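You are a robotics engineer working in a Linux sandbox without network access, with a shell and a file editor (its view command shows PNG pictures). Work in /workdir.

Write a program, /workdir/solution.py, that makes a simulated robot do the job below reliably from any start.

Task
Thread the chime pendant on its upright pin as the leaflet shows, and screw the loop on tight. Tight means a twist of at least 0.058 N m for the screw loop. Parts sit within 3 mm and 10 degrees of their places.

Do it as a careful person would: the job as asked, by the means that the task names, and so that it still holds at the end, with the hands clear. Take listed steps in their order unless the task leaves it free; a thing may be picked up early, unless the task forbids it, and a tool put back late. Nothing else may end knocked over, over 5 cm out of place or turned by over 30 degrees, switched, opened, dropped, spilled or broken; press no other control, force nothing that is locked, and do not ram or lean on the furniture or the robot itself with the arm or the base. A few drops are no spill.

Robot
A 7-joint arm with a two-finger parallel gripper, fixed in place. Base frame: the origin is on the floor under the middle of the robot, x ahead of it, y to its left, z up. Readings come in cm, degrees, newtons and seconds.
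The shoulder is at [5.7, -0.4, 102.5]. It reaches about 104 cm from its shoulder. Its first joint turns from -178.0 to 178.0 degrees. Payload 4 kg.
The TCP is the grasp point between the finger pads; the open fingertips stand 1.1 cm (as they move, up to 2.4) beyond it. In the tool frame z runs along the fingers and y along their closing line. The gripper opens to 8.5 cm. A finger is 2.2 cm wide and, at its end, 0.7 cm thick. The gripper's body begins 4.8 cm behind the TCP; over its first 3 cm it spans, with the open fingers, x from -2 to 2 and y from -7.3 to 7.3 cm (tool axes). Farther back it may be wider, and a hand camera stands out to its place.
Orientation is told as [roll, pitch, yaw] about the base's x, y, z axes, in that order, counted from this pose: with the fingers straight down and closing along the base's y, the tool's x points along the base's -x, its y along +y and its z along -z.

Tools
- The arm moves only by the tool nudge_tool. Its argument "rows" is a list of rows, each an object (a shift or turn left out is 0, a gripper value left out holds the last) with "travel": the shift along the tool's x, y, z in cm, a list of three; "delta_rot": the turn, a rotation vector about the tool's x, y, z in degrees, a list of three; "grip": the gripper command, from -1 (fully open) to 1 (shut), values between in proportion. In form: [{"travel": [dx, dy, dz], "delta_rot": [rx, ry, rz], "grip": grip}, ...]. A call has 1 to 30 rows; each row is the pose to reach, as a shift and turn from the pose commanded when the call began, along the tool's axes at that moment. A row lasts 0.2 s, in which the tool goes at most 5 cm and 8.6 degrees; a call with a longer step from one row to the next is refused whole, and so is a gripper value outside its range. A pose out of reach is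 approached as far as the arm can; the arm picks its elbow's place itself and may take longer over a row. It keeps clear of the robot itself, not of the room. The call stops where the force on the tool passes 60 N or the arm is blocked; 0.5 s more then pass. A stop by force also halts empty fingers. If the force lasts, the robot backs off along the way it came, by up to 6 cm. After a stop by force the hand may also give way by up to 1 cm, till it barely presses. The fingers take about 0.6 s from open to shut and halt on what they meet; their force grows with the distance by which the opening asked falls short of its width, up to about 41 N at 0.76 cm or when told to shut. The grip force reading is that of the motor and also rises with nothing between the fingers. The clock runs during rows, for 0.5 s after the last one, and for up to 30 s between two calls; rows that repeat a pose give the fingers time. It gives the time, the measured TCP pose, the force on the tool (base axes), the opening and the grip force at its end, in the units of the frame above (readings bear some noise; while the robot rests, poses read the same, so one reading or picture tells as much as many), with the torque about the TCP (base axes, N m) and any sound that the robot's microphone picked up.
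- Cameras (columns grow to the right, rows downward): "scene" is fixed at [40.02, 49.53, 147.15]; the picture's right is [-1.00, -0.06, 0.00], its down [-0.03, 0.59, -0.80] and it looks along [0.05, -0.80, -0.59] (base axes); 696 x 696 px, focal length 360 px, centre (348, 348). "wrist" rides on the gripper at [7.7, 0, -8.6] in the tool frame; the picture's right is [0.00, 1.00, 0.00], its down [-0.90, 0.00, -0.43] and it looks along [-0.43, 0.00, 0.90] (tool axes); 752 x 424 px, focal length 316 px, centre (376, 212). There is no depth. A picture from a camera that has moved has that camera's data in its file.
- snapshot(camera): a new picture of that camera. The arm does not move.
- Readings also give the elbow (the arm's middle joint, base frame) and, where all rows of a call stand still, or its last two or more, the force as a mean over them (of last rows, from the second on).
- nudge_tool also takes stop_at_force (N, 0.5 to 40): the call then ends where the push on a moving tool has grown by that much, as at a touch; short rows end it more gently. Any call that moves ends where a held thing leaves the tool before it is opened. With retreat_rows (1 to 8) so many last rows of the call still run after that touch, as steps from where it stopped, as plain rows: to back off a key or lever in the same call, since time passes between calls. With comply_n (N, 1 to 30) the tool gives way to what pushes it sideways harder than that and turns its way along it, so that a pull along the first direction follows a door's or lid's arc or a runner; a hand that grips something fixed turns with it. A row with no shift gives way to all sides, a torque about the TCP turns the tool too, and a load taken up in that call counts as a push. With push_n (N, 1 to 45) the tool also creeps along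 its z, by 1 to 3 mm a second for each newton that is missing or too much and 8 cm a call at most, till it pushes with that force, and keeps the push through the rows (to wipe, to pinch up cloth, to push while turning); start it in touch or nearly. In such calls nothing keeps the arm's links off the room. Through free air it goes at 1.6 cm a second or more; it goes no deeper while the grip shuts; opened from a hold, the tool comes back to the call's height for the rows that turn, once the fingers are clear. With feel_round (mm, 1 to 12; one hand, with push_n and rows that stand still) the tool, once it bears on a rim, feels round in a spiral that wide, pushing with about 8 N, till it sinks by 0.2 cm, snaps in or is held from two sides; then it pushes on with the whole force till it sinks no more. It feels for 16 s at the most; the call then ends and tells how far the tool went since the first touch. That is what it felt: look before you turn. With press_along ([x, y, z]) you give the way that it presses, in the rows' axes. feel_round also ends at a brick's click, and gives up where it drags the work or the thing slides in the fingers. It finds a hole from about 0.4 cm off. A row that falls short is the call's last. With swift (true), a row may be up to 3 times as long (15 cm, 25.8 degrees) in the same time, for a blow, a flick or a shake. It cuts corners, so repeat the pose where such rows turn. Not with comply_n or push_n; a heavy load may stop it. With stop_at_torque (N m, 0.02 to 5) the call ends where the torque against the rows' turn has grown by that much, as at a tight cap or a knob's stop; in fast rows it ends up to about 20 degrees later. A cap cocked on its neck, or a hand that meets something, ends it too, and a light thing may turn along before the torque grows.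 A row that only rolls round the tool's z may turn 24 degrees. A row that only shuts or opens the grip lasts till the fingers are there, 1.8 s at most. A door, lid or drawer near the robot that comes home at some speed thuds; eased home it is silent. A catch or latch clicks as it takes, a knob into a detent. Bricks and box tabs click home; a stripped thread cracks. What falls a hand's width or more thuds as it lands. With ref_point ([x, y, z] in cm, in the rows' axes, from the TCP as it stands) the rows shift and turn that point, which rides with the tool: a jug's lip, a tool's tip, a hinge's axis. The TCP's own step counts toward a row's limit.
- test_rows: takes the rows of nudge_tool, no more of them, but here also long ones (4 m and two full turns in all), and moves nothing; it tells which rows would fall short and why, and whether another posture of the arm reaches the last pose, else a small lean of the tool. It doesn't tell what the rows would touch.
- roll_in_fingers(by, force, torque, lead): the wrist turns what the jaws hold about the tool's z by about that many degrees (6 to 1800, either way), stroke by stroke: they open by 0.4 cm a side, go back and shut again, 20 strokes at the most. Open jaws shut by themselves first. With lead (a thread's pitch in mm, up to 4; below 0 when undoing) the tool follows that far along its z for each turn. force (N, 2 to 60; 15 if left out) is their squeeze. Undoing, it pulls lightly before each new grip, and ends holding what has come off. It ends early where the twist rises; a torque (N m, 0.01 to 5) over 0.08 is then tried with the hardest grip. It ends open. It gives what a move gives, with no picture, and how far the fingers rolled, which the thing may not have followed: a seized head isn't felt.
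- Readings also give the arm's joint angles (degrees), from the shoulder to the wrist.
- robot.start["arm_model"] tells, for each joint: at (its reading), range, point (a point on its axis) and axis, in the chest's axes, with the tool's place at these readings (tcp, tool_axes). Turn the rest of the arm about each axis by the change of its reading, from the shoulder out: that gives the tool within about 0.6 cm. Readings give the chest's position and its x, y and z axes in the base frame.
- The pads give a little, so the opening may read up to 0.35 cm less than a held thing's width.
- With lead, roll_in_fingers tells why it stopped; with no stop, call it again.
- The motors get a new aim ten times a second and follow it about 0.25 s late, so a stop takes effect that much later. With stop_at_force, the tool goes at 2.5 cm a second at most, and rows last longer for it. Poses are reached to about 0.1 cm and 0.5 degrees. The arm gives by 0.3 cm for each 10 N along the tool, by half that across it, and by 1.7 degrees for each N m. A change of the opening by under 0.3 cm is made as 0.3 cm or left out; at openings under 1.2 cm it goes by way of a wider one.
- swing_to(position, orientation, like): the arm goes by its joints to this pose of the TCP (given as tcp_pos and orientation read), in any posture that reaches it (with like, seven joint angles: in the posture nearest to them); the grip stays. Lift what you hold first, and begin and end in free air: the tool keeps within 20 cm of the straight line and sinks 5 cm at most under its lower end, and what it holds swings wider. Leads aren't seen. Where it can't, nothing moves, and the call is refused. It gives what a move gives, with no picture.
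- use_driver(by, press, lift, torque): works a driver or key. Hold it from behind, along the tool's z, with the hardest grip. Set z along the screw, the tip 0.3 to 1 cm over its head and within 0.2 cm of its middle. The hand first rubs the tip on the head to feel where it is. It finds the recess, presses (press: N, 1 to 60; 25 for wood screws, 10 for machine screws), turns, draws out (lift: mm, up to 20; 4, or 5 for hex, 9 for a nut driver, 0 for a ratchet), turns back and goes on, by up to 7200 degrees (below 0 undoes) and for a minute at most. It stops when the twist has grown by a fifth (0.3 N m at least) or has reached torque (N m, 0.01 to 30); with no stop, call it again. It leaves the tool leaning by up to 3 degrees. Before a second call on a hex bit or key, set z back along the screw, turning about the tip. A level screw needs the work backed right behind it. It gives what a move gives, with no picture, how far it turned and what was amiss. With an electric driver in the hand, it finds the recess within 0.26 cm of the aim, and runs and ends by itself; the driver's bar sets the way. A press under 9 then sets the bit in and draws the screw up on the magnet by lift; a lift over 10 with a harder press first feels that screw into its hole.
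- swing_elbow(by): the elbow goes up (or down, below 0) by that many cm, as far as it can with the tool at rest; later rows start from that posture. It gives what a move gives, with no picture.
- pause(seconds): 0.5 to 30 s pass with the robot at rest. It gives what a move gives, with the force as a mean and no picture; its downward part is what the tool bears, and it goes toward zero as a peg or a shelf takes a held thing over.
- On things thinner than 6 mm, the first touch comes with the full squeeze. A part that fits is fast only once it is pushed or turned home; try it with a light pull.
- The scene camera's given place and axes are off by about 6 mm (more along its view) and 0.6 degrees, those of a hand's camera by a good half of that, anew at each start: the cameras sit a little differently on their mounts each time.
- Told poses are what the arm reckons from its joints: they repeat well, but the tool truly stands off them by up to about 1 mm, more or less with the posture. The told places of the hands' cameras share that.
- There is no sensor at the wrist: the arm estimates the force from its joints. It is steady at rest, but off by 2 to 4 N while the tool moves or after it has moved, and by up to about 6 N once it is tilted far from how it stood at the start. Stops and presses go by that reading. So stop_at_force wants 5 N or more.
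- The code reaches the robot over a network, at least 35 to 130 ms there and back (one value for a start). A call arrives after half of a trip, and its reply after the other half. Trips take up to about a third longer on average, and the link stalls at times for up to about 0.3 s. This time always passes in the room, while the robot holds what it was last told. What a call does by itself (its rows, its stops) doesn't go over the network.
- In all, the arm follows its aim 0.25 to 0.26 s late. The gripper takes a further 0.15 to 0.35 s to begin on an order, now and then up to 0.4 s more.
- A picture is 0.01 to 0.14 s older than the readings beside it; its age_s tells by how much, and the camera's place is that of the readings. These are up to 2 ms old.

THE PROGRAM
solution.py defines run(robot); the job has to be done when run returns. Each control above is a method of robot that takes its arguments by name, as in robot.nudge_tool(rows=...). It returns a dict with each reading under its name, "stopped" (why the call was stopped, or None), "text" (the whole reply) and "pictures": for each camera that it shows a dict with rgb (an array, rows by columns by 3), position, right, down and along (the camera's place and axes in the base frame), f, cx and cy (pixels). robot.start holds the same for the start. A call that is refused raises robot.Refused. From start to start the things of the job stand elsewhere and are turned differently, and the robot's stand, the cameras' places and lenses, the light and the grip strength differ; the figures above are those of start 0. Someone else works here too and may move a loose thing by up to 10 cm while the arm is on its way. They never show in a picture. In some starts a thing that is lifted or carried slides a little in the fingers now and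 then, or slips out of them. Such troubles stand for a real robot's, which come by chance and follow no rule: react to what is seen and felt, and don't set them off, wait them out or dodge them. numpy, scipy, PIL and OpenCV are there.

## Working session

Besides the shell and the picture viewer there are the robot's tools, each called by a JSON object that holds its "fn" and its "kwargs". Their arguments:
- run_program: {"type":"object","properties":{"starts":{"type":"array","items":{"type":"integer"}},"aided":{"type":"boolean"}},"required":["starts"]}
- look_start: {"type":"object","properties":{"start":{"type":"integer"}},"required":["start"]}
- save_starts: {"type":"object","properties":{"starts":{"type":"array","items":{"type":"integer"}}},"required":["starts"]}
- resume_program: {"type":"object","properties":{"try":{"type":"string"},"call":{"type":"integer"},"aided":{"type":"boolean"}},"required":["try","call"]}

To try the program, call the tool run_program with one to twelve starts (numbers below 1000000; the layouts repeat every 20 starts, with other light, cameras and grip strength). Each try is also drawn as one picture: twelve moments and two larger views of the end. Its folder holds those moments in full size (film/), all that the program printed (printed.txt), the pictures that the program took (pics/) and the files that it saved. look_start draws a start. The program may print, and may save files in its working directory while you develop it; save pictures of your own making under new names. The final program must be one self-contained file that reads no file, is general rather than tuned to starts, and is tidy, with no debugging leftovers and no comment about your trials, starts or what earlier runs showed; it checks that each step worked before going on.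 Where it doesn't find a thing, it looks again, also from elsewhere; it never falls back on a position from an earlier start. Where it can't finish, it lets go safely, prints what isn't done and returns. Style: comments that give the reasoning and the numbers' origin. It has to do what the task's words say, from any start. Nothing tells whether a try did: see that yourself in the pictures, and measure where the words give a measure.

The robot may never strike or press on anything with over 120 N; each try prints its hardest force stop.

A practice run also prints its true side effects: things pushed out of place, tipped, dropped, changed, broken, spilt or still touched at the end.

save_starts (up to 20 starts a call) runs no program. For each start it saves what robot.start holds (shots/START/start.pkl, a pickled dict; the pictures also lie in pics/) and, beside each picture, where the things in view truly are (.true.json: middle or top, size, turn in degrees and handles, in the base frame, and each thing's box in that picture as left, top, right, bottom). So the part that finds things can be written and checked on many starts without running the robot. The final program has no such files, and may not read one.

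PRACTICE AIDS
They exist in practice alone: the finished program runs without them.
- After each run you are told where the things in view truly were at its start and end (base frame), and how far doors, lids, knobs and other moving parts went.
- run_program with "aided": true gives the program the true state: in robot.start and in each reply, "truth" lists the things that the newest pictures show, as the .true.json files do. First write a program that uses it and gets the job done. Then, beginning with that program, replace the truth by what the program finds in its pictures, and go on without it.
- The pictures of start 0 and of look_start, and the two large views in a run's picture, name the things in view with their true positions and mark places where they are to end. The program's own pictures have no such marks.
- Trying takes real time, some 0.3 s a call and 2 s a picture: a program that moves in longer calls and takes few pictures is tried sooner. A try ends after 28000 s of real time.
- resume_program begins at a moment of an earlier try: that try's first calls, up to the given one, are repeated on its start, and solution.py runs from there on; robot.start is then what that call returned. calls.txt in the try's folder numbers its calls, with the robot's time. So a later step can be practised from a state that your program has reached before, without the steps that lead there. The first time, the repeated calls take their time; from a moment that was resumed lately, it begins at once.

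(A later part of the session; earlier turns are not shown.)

View /workdir/runs/002_start1/pics/000_scene.png

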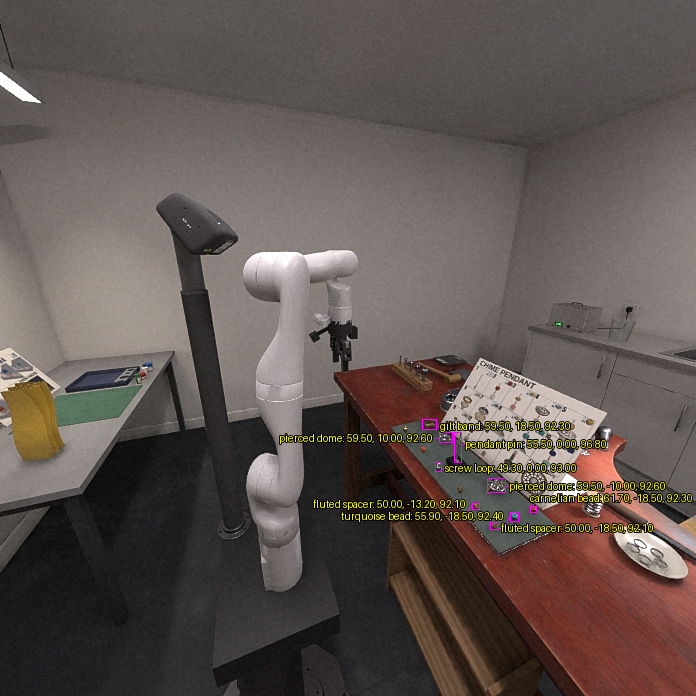

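View /workdir/runs/002_start1/pics/000_wrist.png

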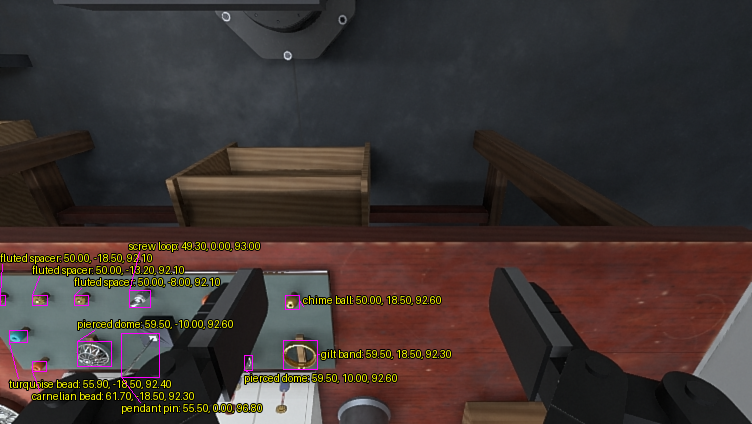

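```bash
cd /workdir && python3 -c "
import pickle,json
for i in range(20):
    s=pickle.load(open(f'shots/{i}/start.pkl','rb'))
    print('---',i,s['tcp_pos'],s['orientation'],s['joint angles'],s['chest position'],s['chest axes'][0], s['pictures']['scene']['position'], s['pictures']['wrist']['f'],s['pictures']['wrist']['rgb'].shape)
    T={}
    for c in ('scene','wrist'):
        for t in json.load(open(f'shots/{i}/pics/000_{c}.true.json'))['things']:
            T[(t['name'],tuple(t['centre']))]=t
    for k in sorted(T): 
        t=T[k]; print('   ',t['name'],t['centre'],t['size'],t['yaw'],t['tilt'],t['foot_top_z'], {a:b for a,b in t.items() if a not in ('name','centre','size','yaw','tilt','foot_top_z','box')} or '')
"
```

```text
--- 0 [24.51, -28.64, 120.62] [-0.2, -0.1, 0.5] [-36.8, 4.3, 23.2, 72.9, -1.7, 103.0, -119.9] [-0.01, 0.0, 102.46] [1.0, -0.0002, 0.0] [ 40.02  49.53 147.15] 316.2 (424, 752, 3)
    carnelian bead [50.0, 3.0, 92.3] [1.3, 1.3, 0.9] -90.0 0 [91.9, 92.8] 
    carnelian bead [61.7, -23.5, 92.3] [1.3, 1.3, 0.9] -90.0 0 [91.9, 92.8] 
    chime ball [50.0, 13.5, 92.6] [1.6, 1.6, 1.4] -90.0 0 [91.9, 93.3] 
    fluted spacer [50.0, -23.5, 92.1] [1.4, 1.4, 0.5] -90.0 0 [91.9, 92.4] 
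    fluted spacer [50.0, -18.2, 92.1] [1.4, 1.4, 0.5] -90.0 0 [91.9, 92.4] 
    fluted spacer [50.0, -13.0, 92.1] [1.4, 1.4, 0.5] -90.0 0 [91.9, 92.4] 
    gilt band [59.5, 13.5, 92.3] [4.5, 4.5, 0.9] -90.0 0 [91.9, 92.8] 
    lapis bead [50.0, 8.2, 92.3] [1.3, 1.3, 0.9] -90.0 0 [91.9, 92.8] 
    pierced dome [59.5, -15.0, 92.6] [4.1, 4.1, 1.5] -90.0 0 [91.9, 93.4] 
    pierced dome [59.5, 5.0, 92.6] [4.1, 4.1, 1.5] -90.0 180 [91.9, 93.4] 
    screw loop [49.3, -5.0, 93.0] [1.3, 1.3, 2.3] -90.0 0 [91.9, 94.2] 
    turquoise bead [55.9, -23.5, 92.4] [1.5, 1.5, 1.0] -90.0 0 [91.9, 92.9] 
--- 1 [30.67, 29.01, 114.82] [0.0, -0.1, 0.0] [50.0, 9.1, 0.6, 77.8, 0.0, 93.1, 130.7] [0.01, 0.01, 102.48] [1.0, -0.0002, 0.0] [  5.29 -49.17 147.21] 316.2 (424, 752, 3)
    carnelian bead [61.7, -18.5, 92.3] [1.3, 1.3, 0.9] -90.0 0 [91.9, 92.8] 
    chime ball [50.0, 18.5, 92.6] [1.6, 1.6, 1.4] -90.0 0 [91.9, 93.3] 
    fluted spacer [50.0, -18.5, 92.1] [1.4, 1.4, 0.5] -90.0 0 [91.9, 92.4] 
    fluted spacer [50.0, -13.2, 92.1] [1.4, 1.4, 0.5] -90.0 0 [91.9, 92.4] 
    fluted spacer [50.0, -8.0, 92.1] [1.4, 1.4, 0.5] -90.0 0 [91.9, 92.4] 
    gilt band [59.5, 18.5, 92.3] [4.5, 4.5, 0.9] -90.0 0 [91.9, 92.8] 
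    pendant pin [55.5, 0.0, 96.8] [1.0, 1.0, 11.1] -90.0 0 [91.2, 102.3] 
    pierced dome [59.5, -10.0, 92.6] [4.1, 4.1, 1.5] -90.0 0 [91.9, 93.4] 
    pierced dome [59.5, 10.0, 92.6] [4.1, 4.1, 1.5] -90.0 180 [91.9, 93.4] 
    screw loop [49.3, 0.0, 93.0] [1.3, 1.3, 2.3] -90.0 0 [91.9, 94.2] 
    turquoise bead [55.9, -18.5, 92.4] [1.5, 1.5, 1.0] -90.0 0 [91.9, 92.9] 
--- 2 [27.16, 26.09, 114.81] [0.0, -0.1, 0.0] [50.2, 2.9, -0.6, 84.8, 0.1, 92.2, 129.2] [-0.0, 0.01, 102.5] [1.0, -0.0002, 0.0] [ 22.3  -64.52 147.32] 316.2 (424, 752, 3)
    chime ball [55.0, 18.5, 92.6] [1.6, 1.6, 1.4] -90.0 0 [91.9, 93.3] 
    fluted spacer [55.0, -18.5, 92.1] [1.4, 1.4, 0.5] -90.0 0 [91.9, 92.4] 
    fluted spacer [55.0, -13.2, 92.1] [1.4, 1.4, 0.5] -90.0 0 [91.9, 92.4] 
    fluted spacer [55.0, -8.0, 92.1] [1.4, 1.4, 0.5] -90.0 0 [91.9, 92.4] 
    gilt band [64.5, 18.5, 92.3] [4.5, 4.5, 0.9] -90.0 0 [91.9, 92.8] 
    lapis bead [55.0, 13.2, 92.3] [1.3, 1.3, 0.9] -90.0 0 [91.9, 92.8] 
    pierced dome [64.5, -10.0, 92.6] [4.1, 4.1, 1.5] -90.0 0 [91.9, 93.4] 
    pierced dome [64.5, 10.0, 92.6] [4.1, 4.1, 1.5] -90.0 180 [91.9, 93.4] 
    turquoise bead [60.9, -18.5, 92.4] [1.5, 1.5, 1.0] -90.0 0 [91.9, 92.9] 
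--- 3 [25.86, 27.29, 118.74] [0.0, 0.0, 0.0] [56.0, 3.7, 2.5, 76.7, -0.2, 99.6, 126.5] [0.01, -0.01, 102.5] [1.0, -0.0002, 0.0] [ 22.17 -64.46 147.34] 316.2 (424, 752, 3)
    carnelian bead [60.0, 13.0, 92.3] [1.3, 1.3, 0.9] -90.0 0 [91.9, 92.8] 
    chime ball [60.0, 23.5, 92.6] [1.6, 1.6, 1.4] -90.0 0 [91.9, 93.3] 
    fluted spacer [60.0, -13.5, 92.1] [1.4, 1.4, 0.5] -90.0 0 [91.9, 92.4] 
    fluted spacer [60.0, -8.2, 92.1] [1.4, 1.4, 0.5] -90.0 0 [91.9, 92.4] 
    gilt band [69.5, 23.5, 92.3] [4.5, 4.5, 0.9] -90.0 0 [91.9, 92.8] 
    lapis bead [60.0, 18.2, 92.3] [1.3, 1.3, 0.9] -90.0 0 [91.9, 92.8] 
    pierced dome [69.5, -5.0, 92.6] [4.1, 4.1, 1.5] -90.0 0 [91.9, 93.4] 
    pierced dome [69.5, 15.0, 92.6] [4.1, 4.1, 1.5] -90.0 180 [91.9, 93.4] 
    turquoise bead [65.9, -13.5, 92.4] [1.5, 1.5, 1.0] -90.0 0 [91.9, 92.9] 
--- 4 [39.05, -24.27, 114.75] [0.0, 0.0, -0.1] [-21.2, 13.3, 20.9, 73.2, -4.7, 94.4, -138.9] [0.01, -0.0, 102.49] [1.0, -0.0002, 0.0] [ 22.28  64.62 147.15] 316.2 (424, 752, 3)
    bead board [50.5, 5.0, 91.4] [46.0, 17.0, 2.9] -90.0 0 [90.0, 92.9] 
    binding wire spool [71.0, -17.5, 92.5] [3.3, 3.3, 5.0] -90.0 0 [90.0, 95.0] 
    carnelian bead [45.0, 13.0, 92.3] [1.3, 1.3, 0.9] -90.0 0 [91.9, 92.8] 
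    carnelian bead [56.7, -13.5, 92.3] [1.3, 1.3, 0.9] -90.0 0 [91.9, 92.8] 
    chime ball [45.0, 23.5, 92.6] [1.6, 1.6, 1.4] -90.0 0 [91.9, 93.3] 
    fluted spacer [45.0, -13.5, 92.1] [1.4, 1.4, 0.5] -90.0 0 [91.9, 92.4] 
    fluted spacer [45.0, -8.2, 92.1] [1.4, 1.4, 0.5] -90.0 0 [91.9, 92.4] 
    fluted spacer [45.0, -3.0, 92.1] [1.4, 1.4, 0.5] -90.0 0 [91.9, 92.4] 
    gilt band [54.5, 23.5, 92.3] [4.5, 4.5, 0.9] -90.0 0 [91.9, 92.8] 
    pendant pin [50.5, 5.0, 96.8] [1.0, 1.0, 11.1] -90.0 0 [91.2, 102.3] 
    pierced dome [54.5, -5.0, 92.6] [4.1, 4.1, 1.5] -90.0 0 [91.9, 93.4] 
    pierced dome [54.5, 15.0, 92.6] [4.1, 4.1, 1.5] -90.0 180 [91.9, 93.4] 
    screw loop [44.3, 5.0, 93.0] [1.3, 1.3, 2.3] -90.0 0 [91.9, 94.2] 
    silver ring [68.5, -28.7, 90.6] [2.2, 1.9, 0.5] -90.0 0 [90.4, 90.9] 
    silver ring [69.3, -26.3, 90.6] [2.1, 1.9, 0.5] -90.0 0 [90.4, 90.9] 
    turquoise bead [50.9, -13.5, 92.4] [1.5, 1.5, 1.0] -90.0 0 [91.9, 92.9] 
--- 5 [38.72, -20.9, 114.81] [-0.1, -0.1, 0.1] [-11.7, 10.2, 26.7, 77.3, -4.5, 93.4, -142.1] [-0.0, -0.02, 102.48] [1.0, -0.0002, 0.0] [ 22.27  64.53 147.27] 316.2 (424, 752, 3)
    bead board [55.5, 5.0, 91.4] [46.0, 17.0, 2.9] -90.0 0 [90.0, 92.9] 
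    carnelian bead [50.0, 13.0, 92.3] [1.3, 1.3, 0.9] -90.0 0 [91.9, 92.8] 
    carnelian bead [61.7, -13.5, 92.3] [1.3, 1.3, 0.9] -90.0 0 [91.9, 92.8] 
    chime ball [50.0, 23.5, 92.6] [1.6, 1.6, 1.4] -90.0 0 [91.9, 93.3] 
    fluted spacer [50.0, -13.5, 92.1] [1.4, 1.4, 0.5] -90.0 0 [91.9, 92.4] 
    fluted spacer [50.0, -8.2, 92.1] [1.4, 1.4, 0.5] -90.0 0 [91.9, 92.4] 
    fluted spacer [50.0, -3.0, 92.1] [1.4, 1.4, 0.5] -90.0 0 [91.9, 92.4] 
    gilt band [59.5, 23.5, 92.3] [4.5, 4.5, 0.9] -90.0 0 [91.9, 92.8] 
    lapis bead [50.0, 18.2, 92.3] [1.3, 1.3, 0.9] -90.0 0 [91.9, 92.8] 
    pendant pin [55.5, 5.0, 96.8] [1.0, 1.0, 11.1] -90.0 0 [91.2, 102.3] 
    pierced dome [59.5, -5.0, 92.6] [4.1, 4.1, 1.5] -90.0 0 [91.9, 93.4] 
    pierced dome [59.5, 15.0, 92.6] [4.1, 4.1, 1.5] -90.0 180 [91.9, 93.4] 
    screw loop [49.3, 5.0, 93.0] [1.3, 1.3, 2.3] -90.0 0 [91.9, 94.2] 
    silver ring [73.5, -28.7, 90.6] [2.2, 1.9, 0.5] -90.0 0 [90.4, 90.9] 
    silver ring [74.3, -26.3, 90.6] [2.1, 1.9, 0.5] -90.0 0 [90.4, 90.9] 
    turquoise bead [55.9, -13.5, 92.4] [1.5, 1.5, 1.0] -90.0 0 [91.9, 92.9] 
--- 6 [37.46, 3.61, 114.78] [0.0, 0.0, -0.1] [-63.4, 21.1, -97.7, 86.0, 21.1, 96.5, 147.6] [-0.0, 0.03, 102.48] [1.0, -0.0002, 0.0] [  5.05 -64.66 163.03] 316.2 (424, 752, 3)
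    bead board [55.5, -5.0, 91.4] [46.0, 17.0, 2.9] -90.0 0 [90.0, 92.9] 
    carnelian bead [50.0, 3.0, 92.3] [1.3, 1.3, 0.9] -90.0 0 [91.9, 92.8] 
    carnelian bead [61.7, -23.5, 92.3] [1.3, 1.3, 0.9] -90.0 0 [91.9, 92.8] 
    chime ball [50.0, 13.5, 92.6] [1.6, 1.6, 1.4] -90.0 0 [91.9, 93.3] 
    fluted spacer [50.0, -23.5, 92.1] [1.4, 1.4, 0.5] -90.0 0 [91.9, 92.4] 
    fluted spacer [50.0, -18.2, 92.1] [1.4, 1.4, 0.5] -90.0 0 [91.9, 92.4] 
    fluted spacer [50.0, -13.0, 92.1] [1.4, 1.4, 0.5] -90.0 0 [91.9, 92.4] 
    gilt band [59.5, 13.5, 92.3] [4.5, 4.5, 0.9] -90.0 0 [91.9, 92.8] 
    lapis bead [50.0, 8.2, 92.3] [1.3, 1.3, 0.9] -90.0 0 [91.9, 92.8] 
    pendant leaflet [74.5, -4.2, 102.0] [38.0, 17.8, 23.9] -90.0 0 [90.0, 113.9] 
    pendant pin [55.5, -5.0, 96.8] [1.0, 1.0, 11.1] -90.0 0 [91.2, 102.3] 
    pierced dome [59.5, -15.0, 92.6] [4.1, 4.1, 1.5] -90.0 0 [91.9, 93.4] 
    pierced dome [59.5, 5.0, 92.6] [4.1, 4.1, 1.5] -90.0 180 [91.9, 93.4] 
    screw loop [49.3, -5.0, 93.0] [1.3, 1.3, 2.3] -90.0 0 [91.9, 94.2] 
    turquoise bead [55.9, -23.5, 92.4] [1.5, 1.5, 1.0] -90.0 0 [91.9, 92.9] 
--- 7 [33.29, -17.51, 117.76] [0.0, 0.0, -0.1] [-22.7, 1.4, 10.7, 81.0, -0.3, 97.6, -146.8] [-0.02, -0.0, 102.48] [1.0, -0.0002, 0.0] [ 39.94 -64.64 147.04] 316.2 (424, 752, 3)
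    bead board [50.5, -10.0, 91.4] [46.0, 17.0, 2.9] -90.0 0 [90.0, 92.9] 
    carnelian bead [45.0, -2.0, 92.3] [1.3, 1.3, 0.9] -90.0 0 [91.9, 92.8] 
    carnelian bead [56.7, -28.5, 92.3] [1.3, 1.3, 0.9] -90.0 0 [91.9, 92.8] 
    chime ball [45.0, 8.5, 92.6] [1.6, 1.6, 1.4] -90.0 0 [91.9, 93.3] 
    fluted spacer [45.0, -28.5, 92.1] [1.4, 1.4, 0.5] -90.0 0 [91.9, 92.4] 
    fluted spacer [45.0, -23.2, 92.1] [1.4, 1.4, 0.5] -90.0 0 [91.9, 92.4] 
    fluted spacer [45.0, -18.0, 92.1] [1.4, 1.4, 0.5] -90.0 0 [91.9, 92.4] 
    gilt band [54.5, 8.5, 92.3] [4.5, 4.5, 0.9] -90.0 0 [91.9, 92.8] 
    lapis bead [45.0, 3.2, 92.3] [1.3, 1.3, 0.9] -90.0 0 [91.9, 92.8] 
    pendant leaflet [69.5, -9.2, 102.0] [38.0, 17.8, 23.9] -90.0 0 [90.0, 113.9] 
    pendant pin [50.5, -10.0, 96.8] [1.0, 1.0, 11.1] -90.0 0 [91.2, 102.3] 
    pierced dome [54.5, -20.0, 92.6] [4.1, 4.1, 1.5] -90.0 0 [91.9, 93.4] 
    pierced dome [54.5, 0.0, 92.6] [4.1, 4.1, 1.5] -90.0 180 [91.9, 93.4] 
    screw loop [44.3, -10.0, 93.0] [1.3, 1.3, 2.3] -90.0 0 [91.9, 94.2] 
    turquoise bead [50.9, -28.5, 92.4] [1.5, 1.5, 1.0] -90.0 0 [91.9, 92.9] 
--- 8 [35.6, 12.19, 123.12] [0.0, -0.1, 0.0] [17.0, 2.9, -5.6, 69.4, 0.3, 107.6, 157.5] [0.01, 0.0, 102.48] [1.0, -0.0002, 0.0] [ 22.18 -49.65 163.07] 316.2 (424, 752, 3)
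    bead board [50.5, -5.0, 91.4] [46.0, 17.0, 2.9] -90.0 0 [90.0, 92.9] 
    carnelian bead [45.0, 3.0, 92.3] [1.3, 1.3, 0.9] -90.0 0 [91.9, 92.8] 
    carnelian bead [56.7, -23.5, 92.3] [1.3, 1.3, 0.9] -90.0 0 [91.9, 92.8] 
    chime ball [45.0, 13.5, 92.6] [1.6, 1.6, 1.4] -90.0 0 [91.9, 93.3] 
    fluted spacer [45.0, -23.5, 92.1] [1.4, 1.4, 0.5] -90.0 0 [91.9, 92.4] 
    fluted spacer [45.0, -18.2, 92.1] [1.4, 1.4, 0.5] -90.0 0 [91.9, 92.4] 
    fluted spacer [45.0, -13.0, 92.1] [1.4, 1.4, 0.5] -90.0 0 [91.9, 92.4] 
    gilt band [54.5, 13.5, 92.3] [4.5, 4.5, 0.9] -90.0 0 [91.9, 92.8] 
    lapis bead [45.0, 8.2, 92.3] [1.3, 1.3, 0.9] -90.0 0 [91.9, 92.8] 
    pendant leaflet [69.5, -4.2, 102.0] [38.0, 17.8, 23.9] -90.0 0 [90.0, 113.9] 
    pendant pin [50.5, -5.0, 96.8] [1.0, 1.0, 11.1] -90.0 0 [91.2, 102.3] 
    pierced dome [54.5, -15.0, 92.6] [4.1, 4.1, 1.5] -90.0 0 [91.9, 93.4] 
    pierced dome [54.5, 5.0, 92.6] [4.1, 4.1, 1.5] -90.0 180 [91.9, 93.4] 
    screw loop [44.3, -5.0, 93.0] [1.3, 1.3, 2.3] -90.0 0 [91.9, 94.2] 
    turquoise bead [50.9, -23.5, 92.4] [1.5, 1.5, 1.0] -90.0 0 [91.9, 92.9] 
--- 9 [36.67, -8.54, 114.77] [-0.1, 0.0, 0.0] [-10.4, 0.4, 5.3, 87.5, 0.0, 92.1, -164.2] [0.01, -0.0, 102.46] [1.0, 0.0, 0.0] [  5.21  49.5  147.28] 316.2 (424, 752, 3)
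    bead board [60.5, -10.0, 91.4] [46.0, 17.0, 2.9] -90.0 0 [90.0, 92.9] 
    carnelian bead [55.0, -2.0, 92.3] [1.3, 1.3, 0.9] -90.0 0 [91.9, 92.8] 
    chime ball [55.0, 8.5, 92.6] [1.6, 1.6, 1.4] -90.0 0 [91.9, 93.3] 
    fluted spacer [55.0, -23.2, 92.1] [1.4, 1.4, 0.5] -90.0 0 [91.9, 92.4] 
    fluted spacer [55.0, -18.0, 92.1] [1.4, 1.4, 0.5] -90.0 0 [91.9, 92.4] 
    gilt band [64.5, 8.5, 92.3] [4.5, 4.5, 0.9] -90.0 0 [91.9, 92.8] 
    lapis bead [55.0, 3.2, 92.3] [1.3, 1.3, 0.9] -90.0 0 [91.9, 92.8] 
    pendant pin [60.5, -10.0, 96.8] [1.0, 1.0, 11.1] -90.0 0 [91.2, 102.3] 
    pierced dome [64.5, -20.0, 92.6] [4.1, 4.1, 1.5] -90.0 0 [91.9, 93.4] 
    pierced dome [64.5, 0.0, 92.6] [4.1, 4.1, 1.5] -90.0 180 [91.9, 93.4] 
    screw loop [54.3, -10.0, 93.0] [1.3, 1.3, 2.3] -90.0 0 [91.9, 94.2] 
--- 10 [30.2, 22.46, 122.38] [-0.1, 0.0, -0.2] [42.6, 3.9, -0.1, 69.7, 0.1, 106.5, 137.1] [0.0, -0.01, 102.49] [1.0, -0.0002, 0.0] [ 22.15 -64.57 163.03] 316.2 (424, 752, 3)
    bead board [50.5, 5.0, 91.4] [46.0, 17.0, 2.9] -90.0 0 [90.0, 92.9] 
    carnelian bead [45.0, 13.0, 92.3] [1.3, 1.3, 0.9] -90.0 0 [91.9, 92.8] 
    carnelian bead [56.7, -13.5, 92.3] [1.3, 1.3, 0.9] -90.0 0 [91.9, 92.8] 
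    chime ball [45.0, 23.5, 92.6] [1.6, 1.6, 1.4] -90.0 0 [91.9, 93.3] 
    fluted spacer [45.0, -13.5, 92.1] [1.4, 1.4, 0.5] -90.0 0 [91.9, 92.4] 
    fluted spacer [45.0, -8.2, 92.1] [1.4, 1.4, 0.5] -90.0 0 [91.9, 92.4] 
    fluted spacer [45.0, -3.0, 92.1] [1.4, 1.4, 0.5] -90.0 0 [91.9, 92.4] 
    gilt band [54.5, 23.5, 92.3] [4.5, 4.5, 0.9] -90.0 0 [91.9, 92.8] 
    lapis bead [45.0, 18.2, 92.3] [1.3, 1.3, 0.9] -90.0 0 [91.9, 92.8] 
    pendant pin [50.5, 5.0, 96.8] [1.0, 1.0, 11.1] -90.0 0 [91.2, 102.3] 
    pierced dome [54.5, -5.0, 92.6] [4.1, 4.1, 1.5] -90.0 0 [91.9, 93.4] 
    pierced dome [54.5, 15.0, 92.6] [4.1, 4.1, 1.5] -90.0 180 [91.9, 93.4] 
    screw loop [44.3, 5.0, 93.0] [1.3, 1.3, 2.3] -90.0 0 [91.9, 94.2] 
    turquoise bead [50.9, -13.5, 92.4] [1.5, 1.5, 1.0] -90.0 0 [91.9, 92.9] 
--- 11 [37.64, -1.27, 114.77] [-0.1, -0.1, -0.1] [111.6, -35.6, 64.3, 89.0, 33.1, 105.4, 137.5] [0.02, 0.01, 102.49] [1.0, -0.0002, 0.0] [ 22.22 -64.58 147.16] 316.2 (424, 752, 3)
    bead board [55.5, 5.0, 91.4] [46.0, 17.0, 2.9] -90.0 0 [90.0, 92.9] 
    carnelian bead [50.0, 13.0, 92.3] [1.3, 1.3, 0.9] -90.0 0 [91.9, 92.8] 
    carnelian bead [61.7, -13.5, 92.3] [1.3, 1.3, 0.9] -90.0 0 [91.9, 92.8] 
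    chime ball [50.0, 23.5, 92.6] [1.6, 1.6, 1.4] -90.0 0 [91.9, 93.3] 
    fluted spacer [50.0, -13.5, 92.1] [1.4, 1.4, 0.5] -90.0 0 [91.9, 92.4] 
    fluted spacer [50.0, -8.2, 92.1] [1.4, 1.4, 0.5] -90.0 0 [91.9, 92.4] 
    fluted spacer [50.0, -3.0, 92.1] [1.4, 1.4, 0.5] -90.0 0 [91.9, 92.4] 
    gilt band [59.5, 23.5, 92.3] [4.5, 4.5, 0.9] -90.0 0 [91.9, 92.8] 
    lapis bead [50.0, 18.2, 92.3] [1.3, 1.3, 0.9] -90.0 0 [91.9, 92.8] 
    pendant leaflet [74.5, 5.8, 102.0] [38.0, 17.8, 23.9] -90.0 0 [90.0, 113.9] 
    pendant pin [55.5, 5.0, 96.8] [1.0, 1.0, 11.1] -90.0 0 [91.2, 102.3] 
    pierced dome [59.5, -5.0, 92.6] [4.1, 4.1, 1.5] -90.0 0 [91.9, 93.4] 
    pierced dome [59.5, 15.0, 92.6] [4.1, 4.1, 1.5] -90.0 180 [91.9, 93.4] 
    screw loop [49.3, 5.0, 93.0] [1.3, 1.3, 2.3] -90.0 0 [91.9, 94.2] 
    turquoise bead [55.9, -13.5, 92.4] [1.5, 1.5, 1.0] -90.0 0 [91.9, 92.9] 
--- 12 [37.61, 1.31, 118.64] [0.0, 0.0, 0.0] [113.7, -29.3, 67.7, 81.5, 28.5, 108.2, 140.7] [0.0, 0.0, 102.48] [1.0, -0.0002, 0.0] [  5.21 -64.68 163.06] 316.2 (424, 752, 3)
    bead board [55.5, -5.0, 91.4] [46.0, 17.0, 2.9] -90.0 0 [90.0, 92.9] 
    carnelian bead [50.0, 3.0, 92.3] [1.3, 1.3, 0.9] -90.0 0 [91.9, 92.8] 
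    chime ball [50.0, 13.5, 92.6] [1.6, 1.6, 1.4] -90.0 0 [91.9, 93.3] 
    fluted spacer [50.0, -23.5, 92.1] [1.4, 1.4, 0.5] -90.0 0 [91.9, 92.4] 
    fluted spacer [50.0, -18.2, 92.1] [1.4, 1.4, 0.5] -90.0 0 [91.9, 92.4] 
    fluted spacer [50.0, -13.0, 92.1] [1.4, 1.4, 0.5] -90.0 0 [91.9, 92.4] 
    gilt band [59.5, 13.5, 92.3] [4.5, 4.5, 0.9] -90.0 0 [91.9, 92.8] 
    lapis bead [50.0, 8.2, 92.3] [1.3, 1.3, 0.9] -90.0 0 [91.9, 92.8] 
    pendant leaflet [74.5, -4.2, 102.0] [38.0, 17.8, 23.9] -90.0 0 [90.0, 113.9] 
    pendant pin [55.5, -5.0, 96.8] [1.0, 1.0, 11.1] -90.0 0 [91.2, 102.3] 
    pierced dome [59.5, -15.0, 92.6] [4.1, 4.1, 1.5] -90.0 0 [91.9, 93.4] 
    pierced dome [59.5, 5.0, 92.6] [4.1, 4.1, 1.5] -90.0 180 [91.9, 93.4] 
    screw loop [49.3, -5.0, 93.0] [1.3, 1.3, 2.3] -90.0 0 [91.9, 94.2] 
    turquoise bead [55.9, -23.5, 92.4] [1.5, 1.5, 1.0] -90.0 0 [91.9, 92.9] 
--- 13 [43.21, 15.79, 119.88] [0.1, 0.0, 0.0] [1.6, 16.1, -32.2, 61.9, 8.7, 104.2, 149.3] [-0.01, -0.01, 102.47] [1.0, -0.0002, 0.0] [ 22.03  49.53 147.14] 316.2 (424, 752, 3)
    bead board [50.5, -10.0, 91.4] [46.0, 17.0, 2.9] -90.0 0 [90.0, 92.9] 
    carnelian bead [45.0, -2.0, 92.3] [1.3, 1.3, 0.9] -90.0 0 [91.9, 92.8] 
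    carnelian bead [56.7, -28.5, 92.3] [1.3, 1.3, 0.9] -90.0 0 [91.9, 92.8] 
    chime ball [45.0, 8.5, 92.6] [1.6, 1.6, 1.4] -90.0 0 [91.9, 93.3] 
    fluted spacer [45.0, -23.2, 92.1] [1.4, 1.4, 0.5] -90.0 0 [91.9, 92.4] 
    fluted spacer [45.0, -18.0, 92.1] [1.4, 1.4, 0.5] -90.0 0 [91.9, 92.4] 
    gilt band [54.5, 8.5, 92.3] [4.5, 4.5, 0.9] -90.0 0 [91.9, 92.8] 
    lapis bead [45.0, 3.2, 92.3] [1.3, 1.3, 0.9] -90.0 0 [91.9, 92.8] 
    medium ball punch [71.0, 36.6, 95.5] [3.2, 3.2, 9.4] -90.0 180 [90.8, 100.2] 
    medium doming die [71.0, 17.0, 92.6] [8.7, 8.7, 5.2] -90.0 0 [90.0, 95.2] 
    pendant leaflet [69.5, -9.2, 102.0] [38.0, 17.8, 23.9] -90.0 0 [90.0, 113.9] 
    pendant pin [50.5, -10.0, 96.8] [1.0, 1.0, 11.1] -90.0 0 [91.2, 102.3] 
    pierced dome [54.5, -20.0, 92.6] [4.1, 4.1, 1.5] -90.0 0 [91.9, 93.4] 
    pierced dome [54.5, 0.0, 92.6] [4.1, 4.1, 1.5] -90.0 180 [91.9, 93.4] 
    screw loop [44.3, -10.0, 93.0] [1.3, 1.3, 2.3] -90.0 0 [91.9, 94.2] 
    turquoise bead [50.9, -28.5, 92.4] [1.5, 1.5, 1.0] -90.0 0 [91.9, 92.9] 
--- 14 [34.99, 13.69, 114.75] [0.0, 0.1, -0.1] [17.3, 1.2, -8.0, 86.7, 0.2, 92.2, 154.6] [-0.0, -0.01, 102.51] [1.0, -0.0002, 0.0] [ 22.17 -64.57 163.14] 316.2 (424, 752, 3)
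    bead board [50.5, -5.0, 91.4] [46.0, 17.0, 2.9] -90.0 0 [90.0, 92.9] 
    carnelian bead [45.0, 3.0, 92.3] [1.3, 1.3, 0.9] -90.0 0 [91.9, 92.8] 
    carnelian bead [56.7, -23.5, 92.3] [1.3, 1.3, 0.9] -90.0 0 [91.9, 92.8] 
    chime ball [45.0, 13.5, 92.6] [1.6, 1.6, 1.4] -90.0 0 [91.9, 93.3] 
    fluted spacer [45.0, -23.5, 92.1] [1.4, 1.4, 0.5] -90.0 0 [91.9, 92.4] 
    fluted spacer [45.0, -18.2, 92.1] [1.4, 1.4, 0.5] -90.0 0 [91.9, 92.4] 
    fluted spacer [45.0, -13.0, 92.1] [1.4, 1.4, 0.5] -90.0 0 [91.9, 92.4] 
    gilt band [54.5, 13.5, 92.3] [4.5, 4.5, 0.9] -90.0 0 [91.9, 92.8] 
    lapis bead [45.0, 8.2, 92.3] [1.3, 1.3, 0.9] -90.0 0 [91.9, 92.8] 
    medium doming die [71.0, 22.0, 92.6] [8.7, 8.7, 5.2] -90.0 0 [90.0, 95.2] 
    pendant leaflet [69.5, -4.2, 102.0] [38.0, 17.8, 23.9] -90.0 0 [90.0, 113.9] 
    pierced dome [54.5, -15.0, 92.6] [4.1, 4.1, 1.5] -90.0 0 [91.9, 93.4] 
    pierced dome [54.5, 5.0, 92.6] [4.1, 4.1, 1.5] -90.0 180 [91.9, 93.4] 
    screw loop [44.3, -5.0, 93.0] [1.3, 1.3, 2.3] -90.0 0 [91.9, 94.2] 
    turquoise bead [50.9, -23.5, 92.4] [1.5, 1.5, 1.0] -90.0 0 [91.9, 92.9] 
--- 15 [48.53, 20.05, 114.8] [0.0, -0.1, 0.0] [12.0, 23.9, -23.5, 59.4, 9.4, 98.3, 147.8] [0.0, -0.01, 102.48] [1.0, -0.0002, 0.0] [ 22.25 -49.68 147.08] 316.2 (424, 752, 3)
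    bead board [60.5, -10.0, 91.4] [46.0, 17.0, 2.9] -90.0 0 [90.0, 92.9] 
    carnelian bead [55.0, -2.0, 92.3] [1.3, 1.3, 0.9] -90.0 0 [91.9, 92.8] 
    carnelian bead [66.7, -28.5, 92.3] [1.3, 1.3, 0.9] -90.0 0 [91.9, 92.8] 
    chime ball [55.0, 8.5, 92.6] [1.6, 1.6, 1.4] -90.0 0 [91.9, 93.3] 
    fluted spacer [55.0, -28.5, 92.1] [1.4, 1.4, 0.5] -90.0 0 [91.9, 92.4] 
    fluted spacer [55.0, -18.0, 92.1] [1.4, 1.4, 0.5] -90.0 0 [91.9, 92.4] 
    gilt band [64.5, 8.5, 92.3] [4.5, 4.5, 0.9] -90.0 0 [91.9, 92.8] 
    lapis bead [55.0, 3.2, 92.3] [1.3, 1.3, 0.9] -90.0 0 [91.9, 92.8] 
    medium ball punch [81.0, 36.6, 95.5] [3.2, 3.2, 9.4] -90.0 180 [90.8, 100.2] 
    medium doming die [81.0, 17.0, 92.6] [8.7, 8.7, 5.2] -90.0 0 [90.0, 95.2] 
    pendant pin [60.5, -10.0, 96.8] [1.0, 1.0, 11.1] -90.0 0 [91.2, 102.3] 
    pierced dome [64.5, -20.0, 92.6] [4.1, 4.1, 1.5] -90.0 0 [91.9, 93.4] 
    pierced dome [64.5, 0.0, 92.6] [4.1, 4.1, 1.5] -90.0 180 [91.9, 93.4] 
    screw loop [54.3, -10.0, 93.0] [1.3, 1.3, 2.3] -90.0 0 [91.9, 94.2] 
    small ball punch [81.0, 41.8, 95.3] [2.5, 2.5, 9.0] -90.0 180 [90.8, 99.8] 
    turquoise bead [60.9, -28.5, 92.4] [1.5, 1.5, 1.0] -90.0 0 [91.9, 92.9] 
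--- 16 [36.85, 7.66, 114.76] [0.0, 0.0, -0.1] [116.6, -22.3, 73.9, 88.9, 21.6, 97.0, 138.7] [-0.01, -0.0, 102.48] [1.0, -0.0002, 0.0] [  5.39 -49.77 163.13] 316.2 (424, 752, 3)
    bead board [50.5, -10.0, 91.4] [46.0, 17.0, 2.9] -90.0 0 [90.0, 92.9] 
    carnelian bead [45.0, -2.0, 92.3] [1.3, 1.3, 0.9] -90.0 0 [91.9, 92.8] 
    carnelian bead [56.7, -28.5, 92.3] [1.3, 1.3, 0.9] -90.0 0 [91.9, 92.8] 
    chime ball [45.0, 8.5, 92.6] [1.6, 1.6, 1.4] -90.0 0 [91.9, 93.3] 
    fluted spacer [45.0, -28.5, 92.1] [1.4, 1.4, 0.5] -90.0 0 [91.9, 92.4] 
    fluted spacer [45.0, -23.2, 92.1] [1.4, 1.4, 0.5] -90.0 0 [91.9, 92.4] 
    fluted spacer [45.0, -18.0, 92.1] [1.4, 1.4, 0.5] -90.0 0 [91.9, 92.4] 
    gilt band [54.5, 8.5, 92.3] [4.5, 4.5, 0.9] -90.0 0 [91.9, 92.8] 
    lapis bead [45.0, 3.2, 92.3] [1.3, 1.3, 0.9] -90.0 0 [91.9, 92.8] 
    medium doming die [71.0, 17.0, 92.6] [8.7, 8.7, 5.2] -90.0 0 [90.0, 95.2] 
    pendant leaflet [69.5, -9.2, 102.0] [38.0, 17.8, 23.9] -90.0 0 [90.0, 113.9] 
    pendant pin [50.5, -10.0, 96.8] [1.0, 1.0, 11.1] -90.0 0 [91.2, 102.3] 
    pierced dome [54.5, -20.0, 92.6] [4.1, 4.1, 1.5] -90.0 0 [91.9, 93.4] 
    pierced dome [54.5, 0.0, 92.6] [4.1, 4.1, 1.5] -90.0 180 [91.9, 93.4] 
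    screw loop [44.3, -10.0, 93.0] [1.3, 1.3, 2.3] -90.0 0 [91.9, 94.2] 
    turquoise bead [50.9, -28.5, 92.4] [1.5, 1.5, 1.0] -90.0 0 [91.9, 92.9] 
--- 17 [23.0, -29.77, 117.76] [0.0, 0.0, 0.0] [-34.4, 4.0, 29.0, 78.7, -1.9, 97.9, -116.9] [0.01, -0.0, 102.48] [1.0, -0.0002, 0.0] [ 22.22 -49.57 147.17] 316.2 (424, 752, 3)
    carnelian bead [45.0, 3.0, 92.3] [1.3, 1.3, 0.9] -90.0 0 [91.9, 92.8] 
    carnelian bead [56.7, -23.5, 92.3] [1.3, 1.3, 0.9] -90.0 0 [91.9, 92.8] 
    chime ball [45.0, 13.5, 92.6] [1.6, 1.6, 1.4] -90.0 0 [91.9, 93.3] 
    fluted spacer [45.0, -23.5, 92.1] [1.4, 1.4, 0.5] -90.0 0 [91.9, 92.4] 
    fluted spacer [45.0, -18.2, 92.1] [1.4, 1.4, 0.5] -90.0 0 [91.9, 92.4] 
    fluted spacer [45.0, -13.0, 92.1] [1.4, 1.4, 0.5] -90.0 0 [91.9, 92.4] 
    gilt band [54.5, 13.5, 92.3] [4.5, 4.5, 0.9] -90.0 0 [91.9, 92.8] 
    lapis bead [45.0, 8.2, 92.3] [1.3, 1.3, 0.9] -90.0 0 [91.9, 92.8] 
    pendant pin [50.5, -5.0, 96.8] [1.0, 1.0, 11.1] -90.0 0 [91.2, 102.3] 
    pierced dome [54.5, -15.0, 92.6] [4.1, 4.1, 1.5] -90.0 0 [91.9, 93.4] 
    pierced dome [54.5, 5.0, 92.6] [4.1, 4.1, 1.5] -90.0 180 [91.9, 93.4] 
    screw loop [44.3, -5.0, 93.0] [1.3, 1.3, 2.3] -90.0 0 [91.9, 94.2] 
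    turquoise bead [50.9, -23.5, 92.4] [1.5, 1.5, 1.0] -90.0 0 [91.9, 92.9] 
--- 18 [39.65, 18.35, 114.83] [0.0, -0.1, -0.1] [9.4, 10.9, -24.3, 76.7, 4.5, 93.4, 146.9] [-0.01, -0.0, 102.49] [1.0, -0.0002, 0.0] [ 22.26 -64.61 147.15] 316.2 (424, 752, 3)
    bead board [60.5, -10.0, 91.4] [46.0, 17.0, 2.9] -90.0 0 [90.0, 92.9] 
    carnelian bead [55.0, -2.0, 92.3] [1.3, 1.3, 0.9] -90.0 0 [91.9, 92.8] 
    carnelian bead [66.7, -28.5, 92.3] [1.3, 1.3, 0.9] -90.0 0 [91.9, 92.8] 
    chime ball [55.0, 8.5, 92.6] [1.6, 1.6, 1.4] -90.0 0 [91.9, 93.3] 
    fluted spacer [55.0, -28.5, 92.1] [1.4, 1.4, 0.5] -90.0 0 [91.9, 92.4] 
    fluted spacer [55.0, -23.2, 92.1] [1.4, 1.4, 0.5] -90.0 0 [91.9, 92.4] 
    fluted spacer [55.0, -18.0, 92.1] [1.4, 1.4, 0.5] -90.0 0 [91.9, 92.4] 
    gilt band [64.5, 8.5, 92.3] [4.5, 4.5, 0.9] -90.0 0 [91.9, 92.8] 
    pendant pin [60.5, -10.0, 96.8] [1.0, 1.0, 11.1] -90.0 0 [91.2, 102.3] 
    pierced dome [64.5, -20.0, 92.6] [4.1, 4.1, 1.5] -90.0 0 [91.9, 93.4] 
    pierced dome [64.5, 0.0, 92.6] [4.1, 4.1, 1.5] -90.0 180 [91.9, 93.4] 
    screw loop [54.3, -10.0, 93.0] [1.3, 1.3, 2.3] -90.0 0 [91.9, 94.2] 
    turquoise bead [60.9, -28.5, 92.4] [1.5, 1.5, 1.0] -90.0 0 [91.9, 92.9] 
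--- 19 [23.45, -29.4, 119.74] [0.0, 0.0, 0.0] [-39.1, 4.3, 23.0, 74.5, -1.7, 101.5, -118.3] [-0.01, 0.0, 102.48] [1.0, -0.0002, 0.0] [ 22.57 -64.09 146.88] 316.2 (424, 752, 3)
    carnelian bead [66.7, -28.5, 92.3] [1.3, 1.3, 0.9] -90.0 0 [91.9, 92.8] 
    chime ball [55.0, 8.5, 92.6] [1.6, 1.6, 1.4] -90.0 0 [91.9, 93.3] 
    fluted spacer [55.0, -28.5, 92.1] [1.4, 1.4, 0.5] -90.0 0 [91.9, 92.4] 
    fluted spacer [55.0, -23.2, 92.1] [1.4, 1.4, 0.5] -90.0 0 [91.9, 92.4] 
    fluted spacer [55.0, -18.0, 92.1] [1.4, 1.4, 0.5] -90.0 0 [91.9, 92.4] 
    gilt band [64.5, 8.5, 92.3] [4.5, 4.5, 0.9] -90.0 0 [91.9, 92.8] 
    pierced dome [64.5, -20.0, 92.6] [4.1, 4.1, 1.5] -90.0 0 [91.9, 93.4] 
    pierced dome [64.5, 0.0, 92.6] [4.1, 4.1, 1.5] -90.0 180 [91.9, 93.4] 
    screw loop [54.3, -10.0, 93.0] [1.3, 1.3, 2.3] -90.0 0 [91.9, 94.2] 
    turquoise bead [60.9, -28.5, 92.4] [1.5, 1.5, 1.0] -90.0 0 [91.9, 92.9] 
```

```bash
cd /workdir && mkdir -p view && python3 -c "
import pickle,cv2,numpy as np
ims=[];w=[]
for i in range(20):
    s=pickle.load(open(f'shots/{i}/start.pkl','rb'))
    ims.append(cv2.resize(s['pictures']['scene']['rgb'],(400,400),interpolation=cv2.INTER_AREA))
    w.append(cv2.resize(s['pictures']['wrist']['rgb'],(500,282),interpolation=cv2.INTER_AREA))
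cv2.imwrite('view/scenes.png',np.vstack([np.hstack(ims[i*5:i*5+5]) for i in range(4)])[...,::-1])
cv2.imwrite('view/wrists.png',np.vstack([np.hstack(w[i*4:i*4+4]) for i in range(5)])[...,::-1])
"
```

```text
(no output)
```

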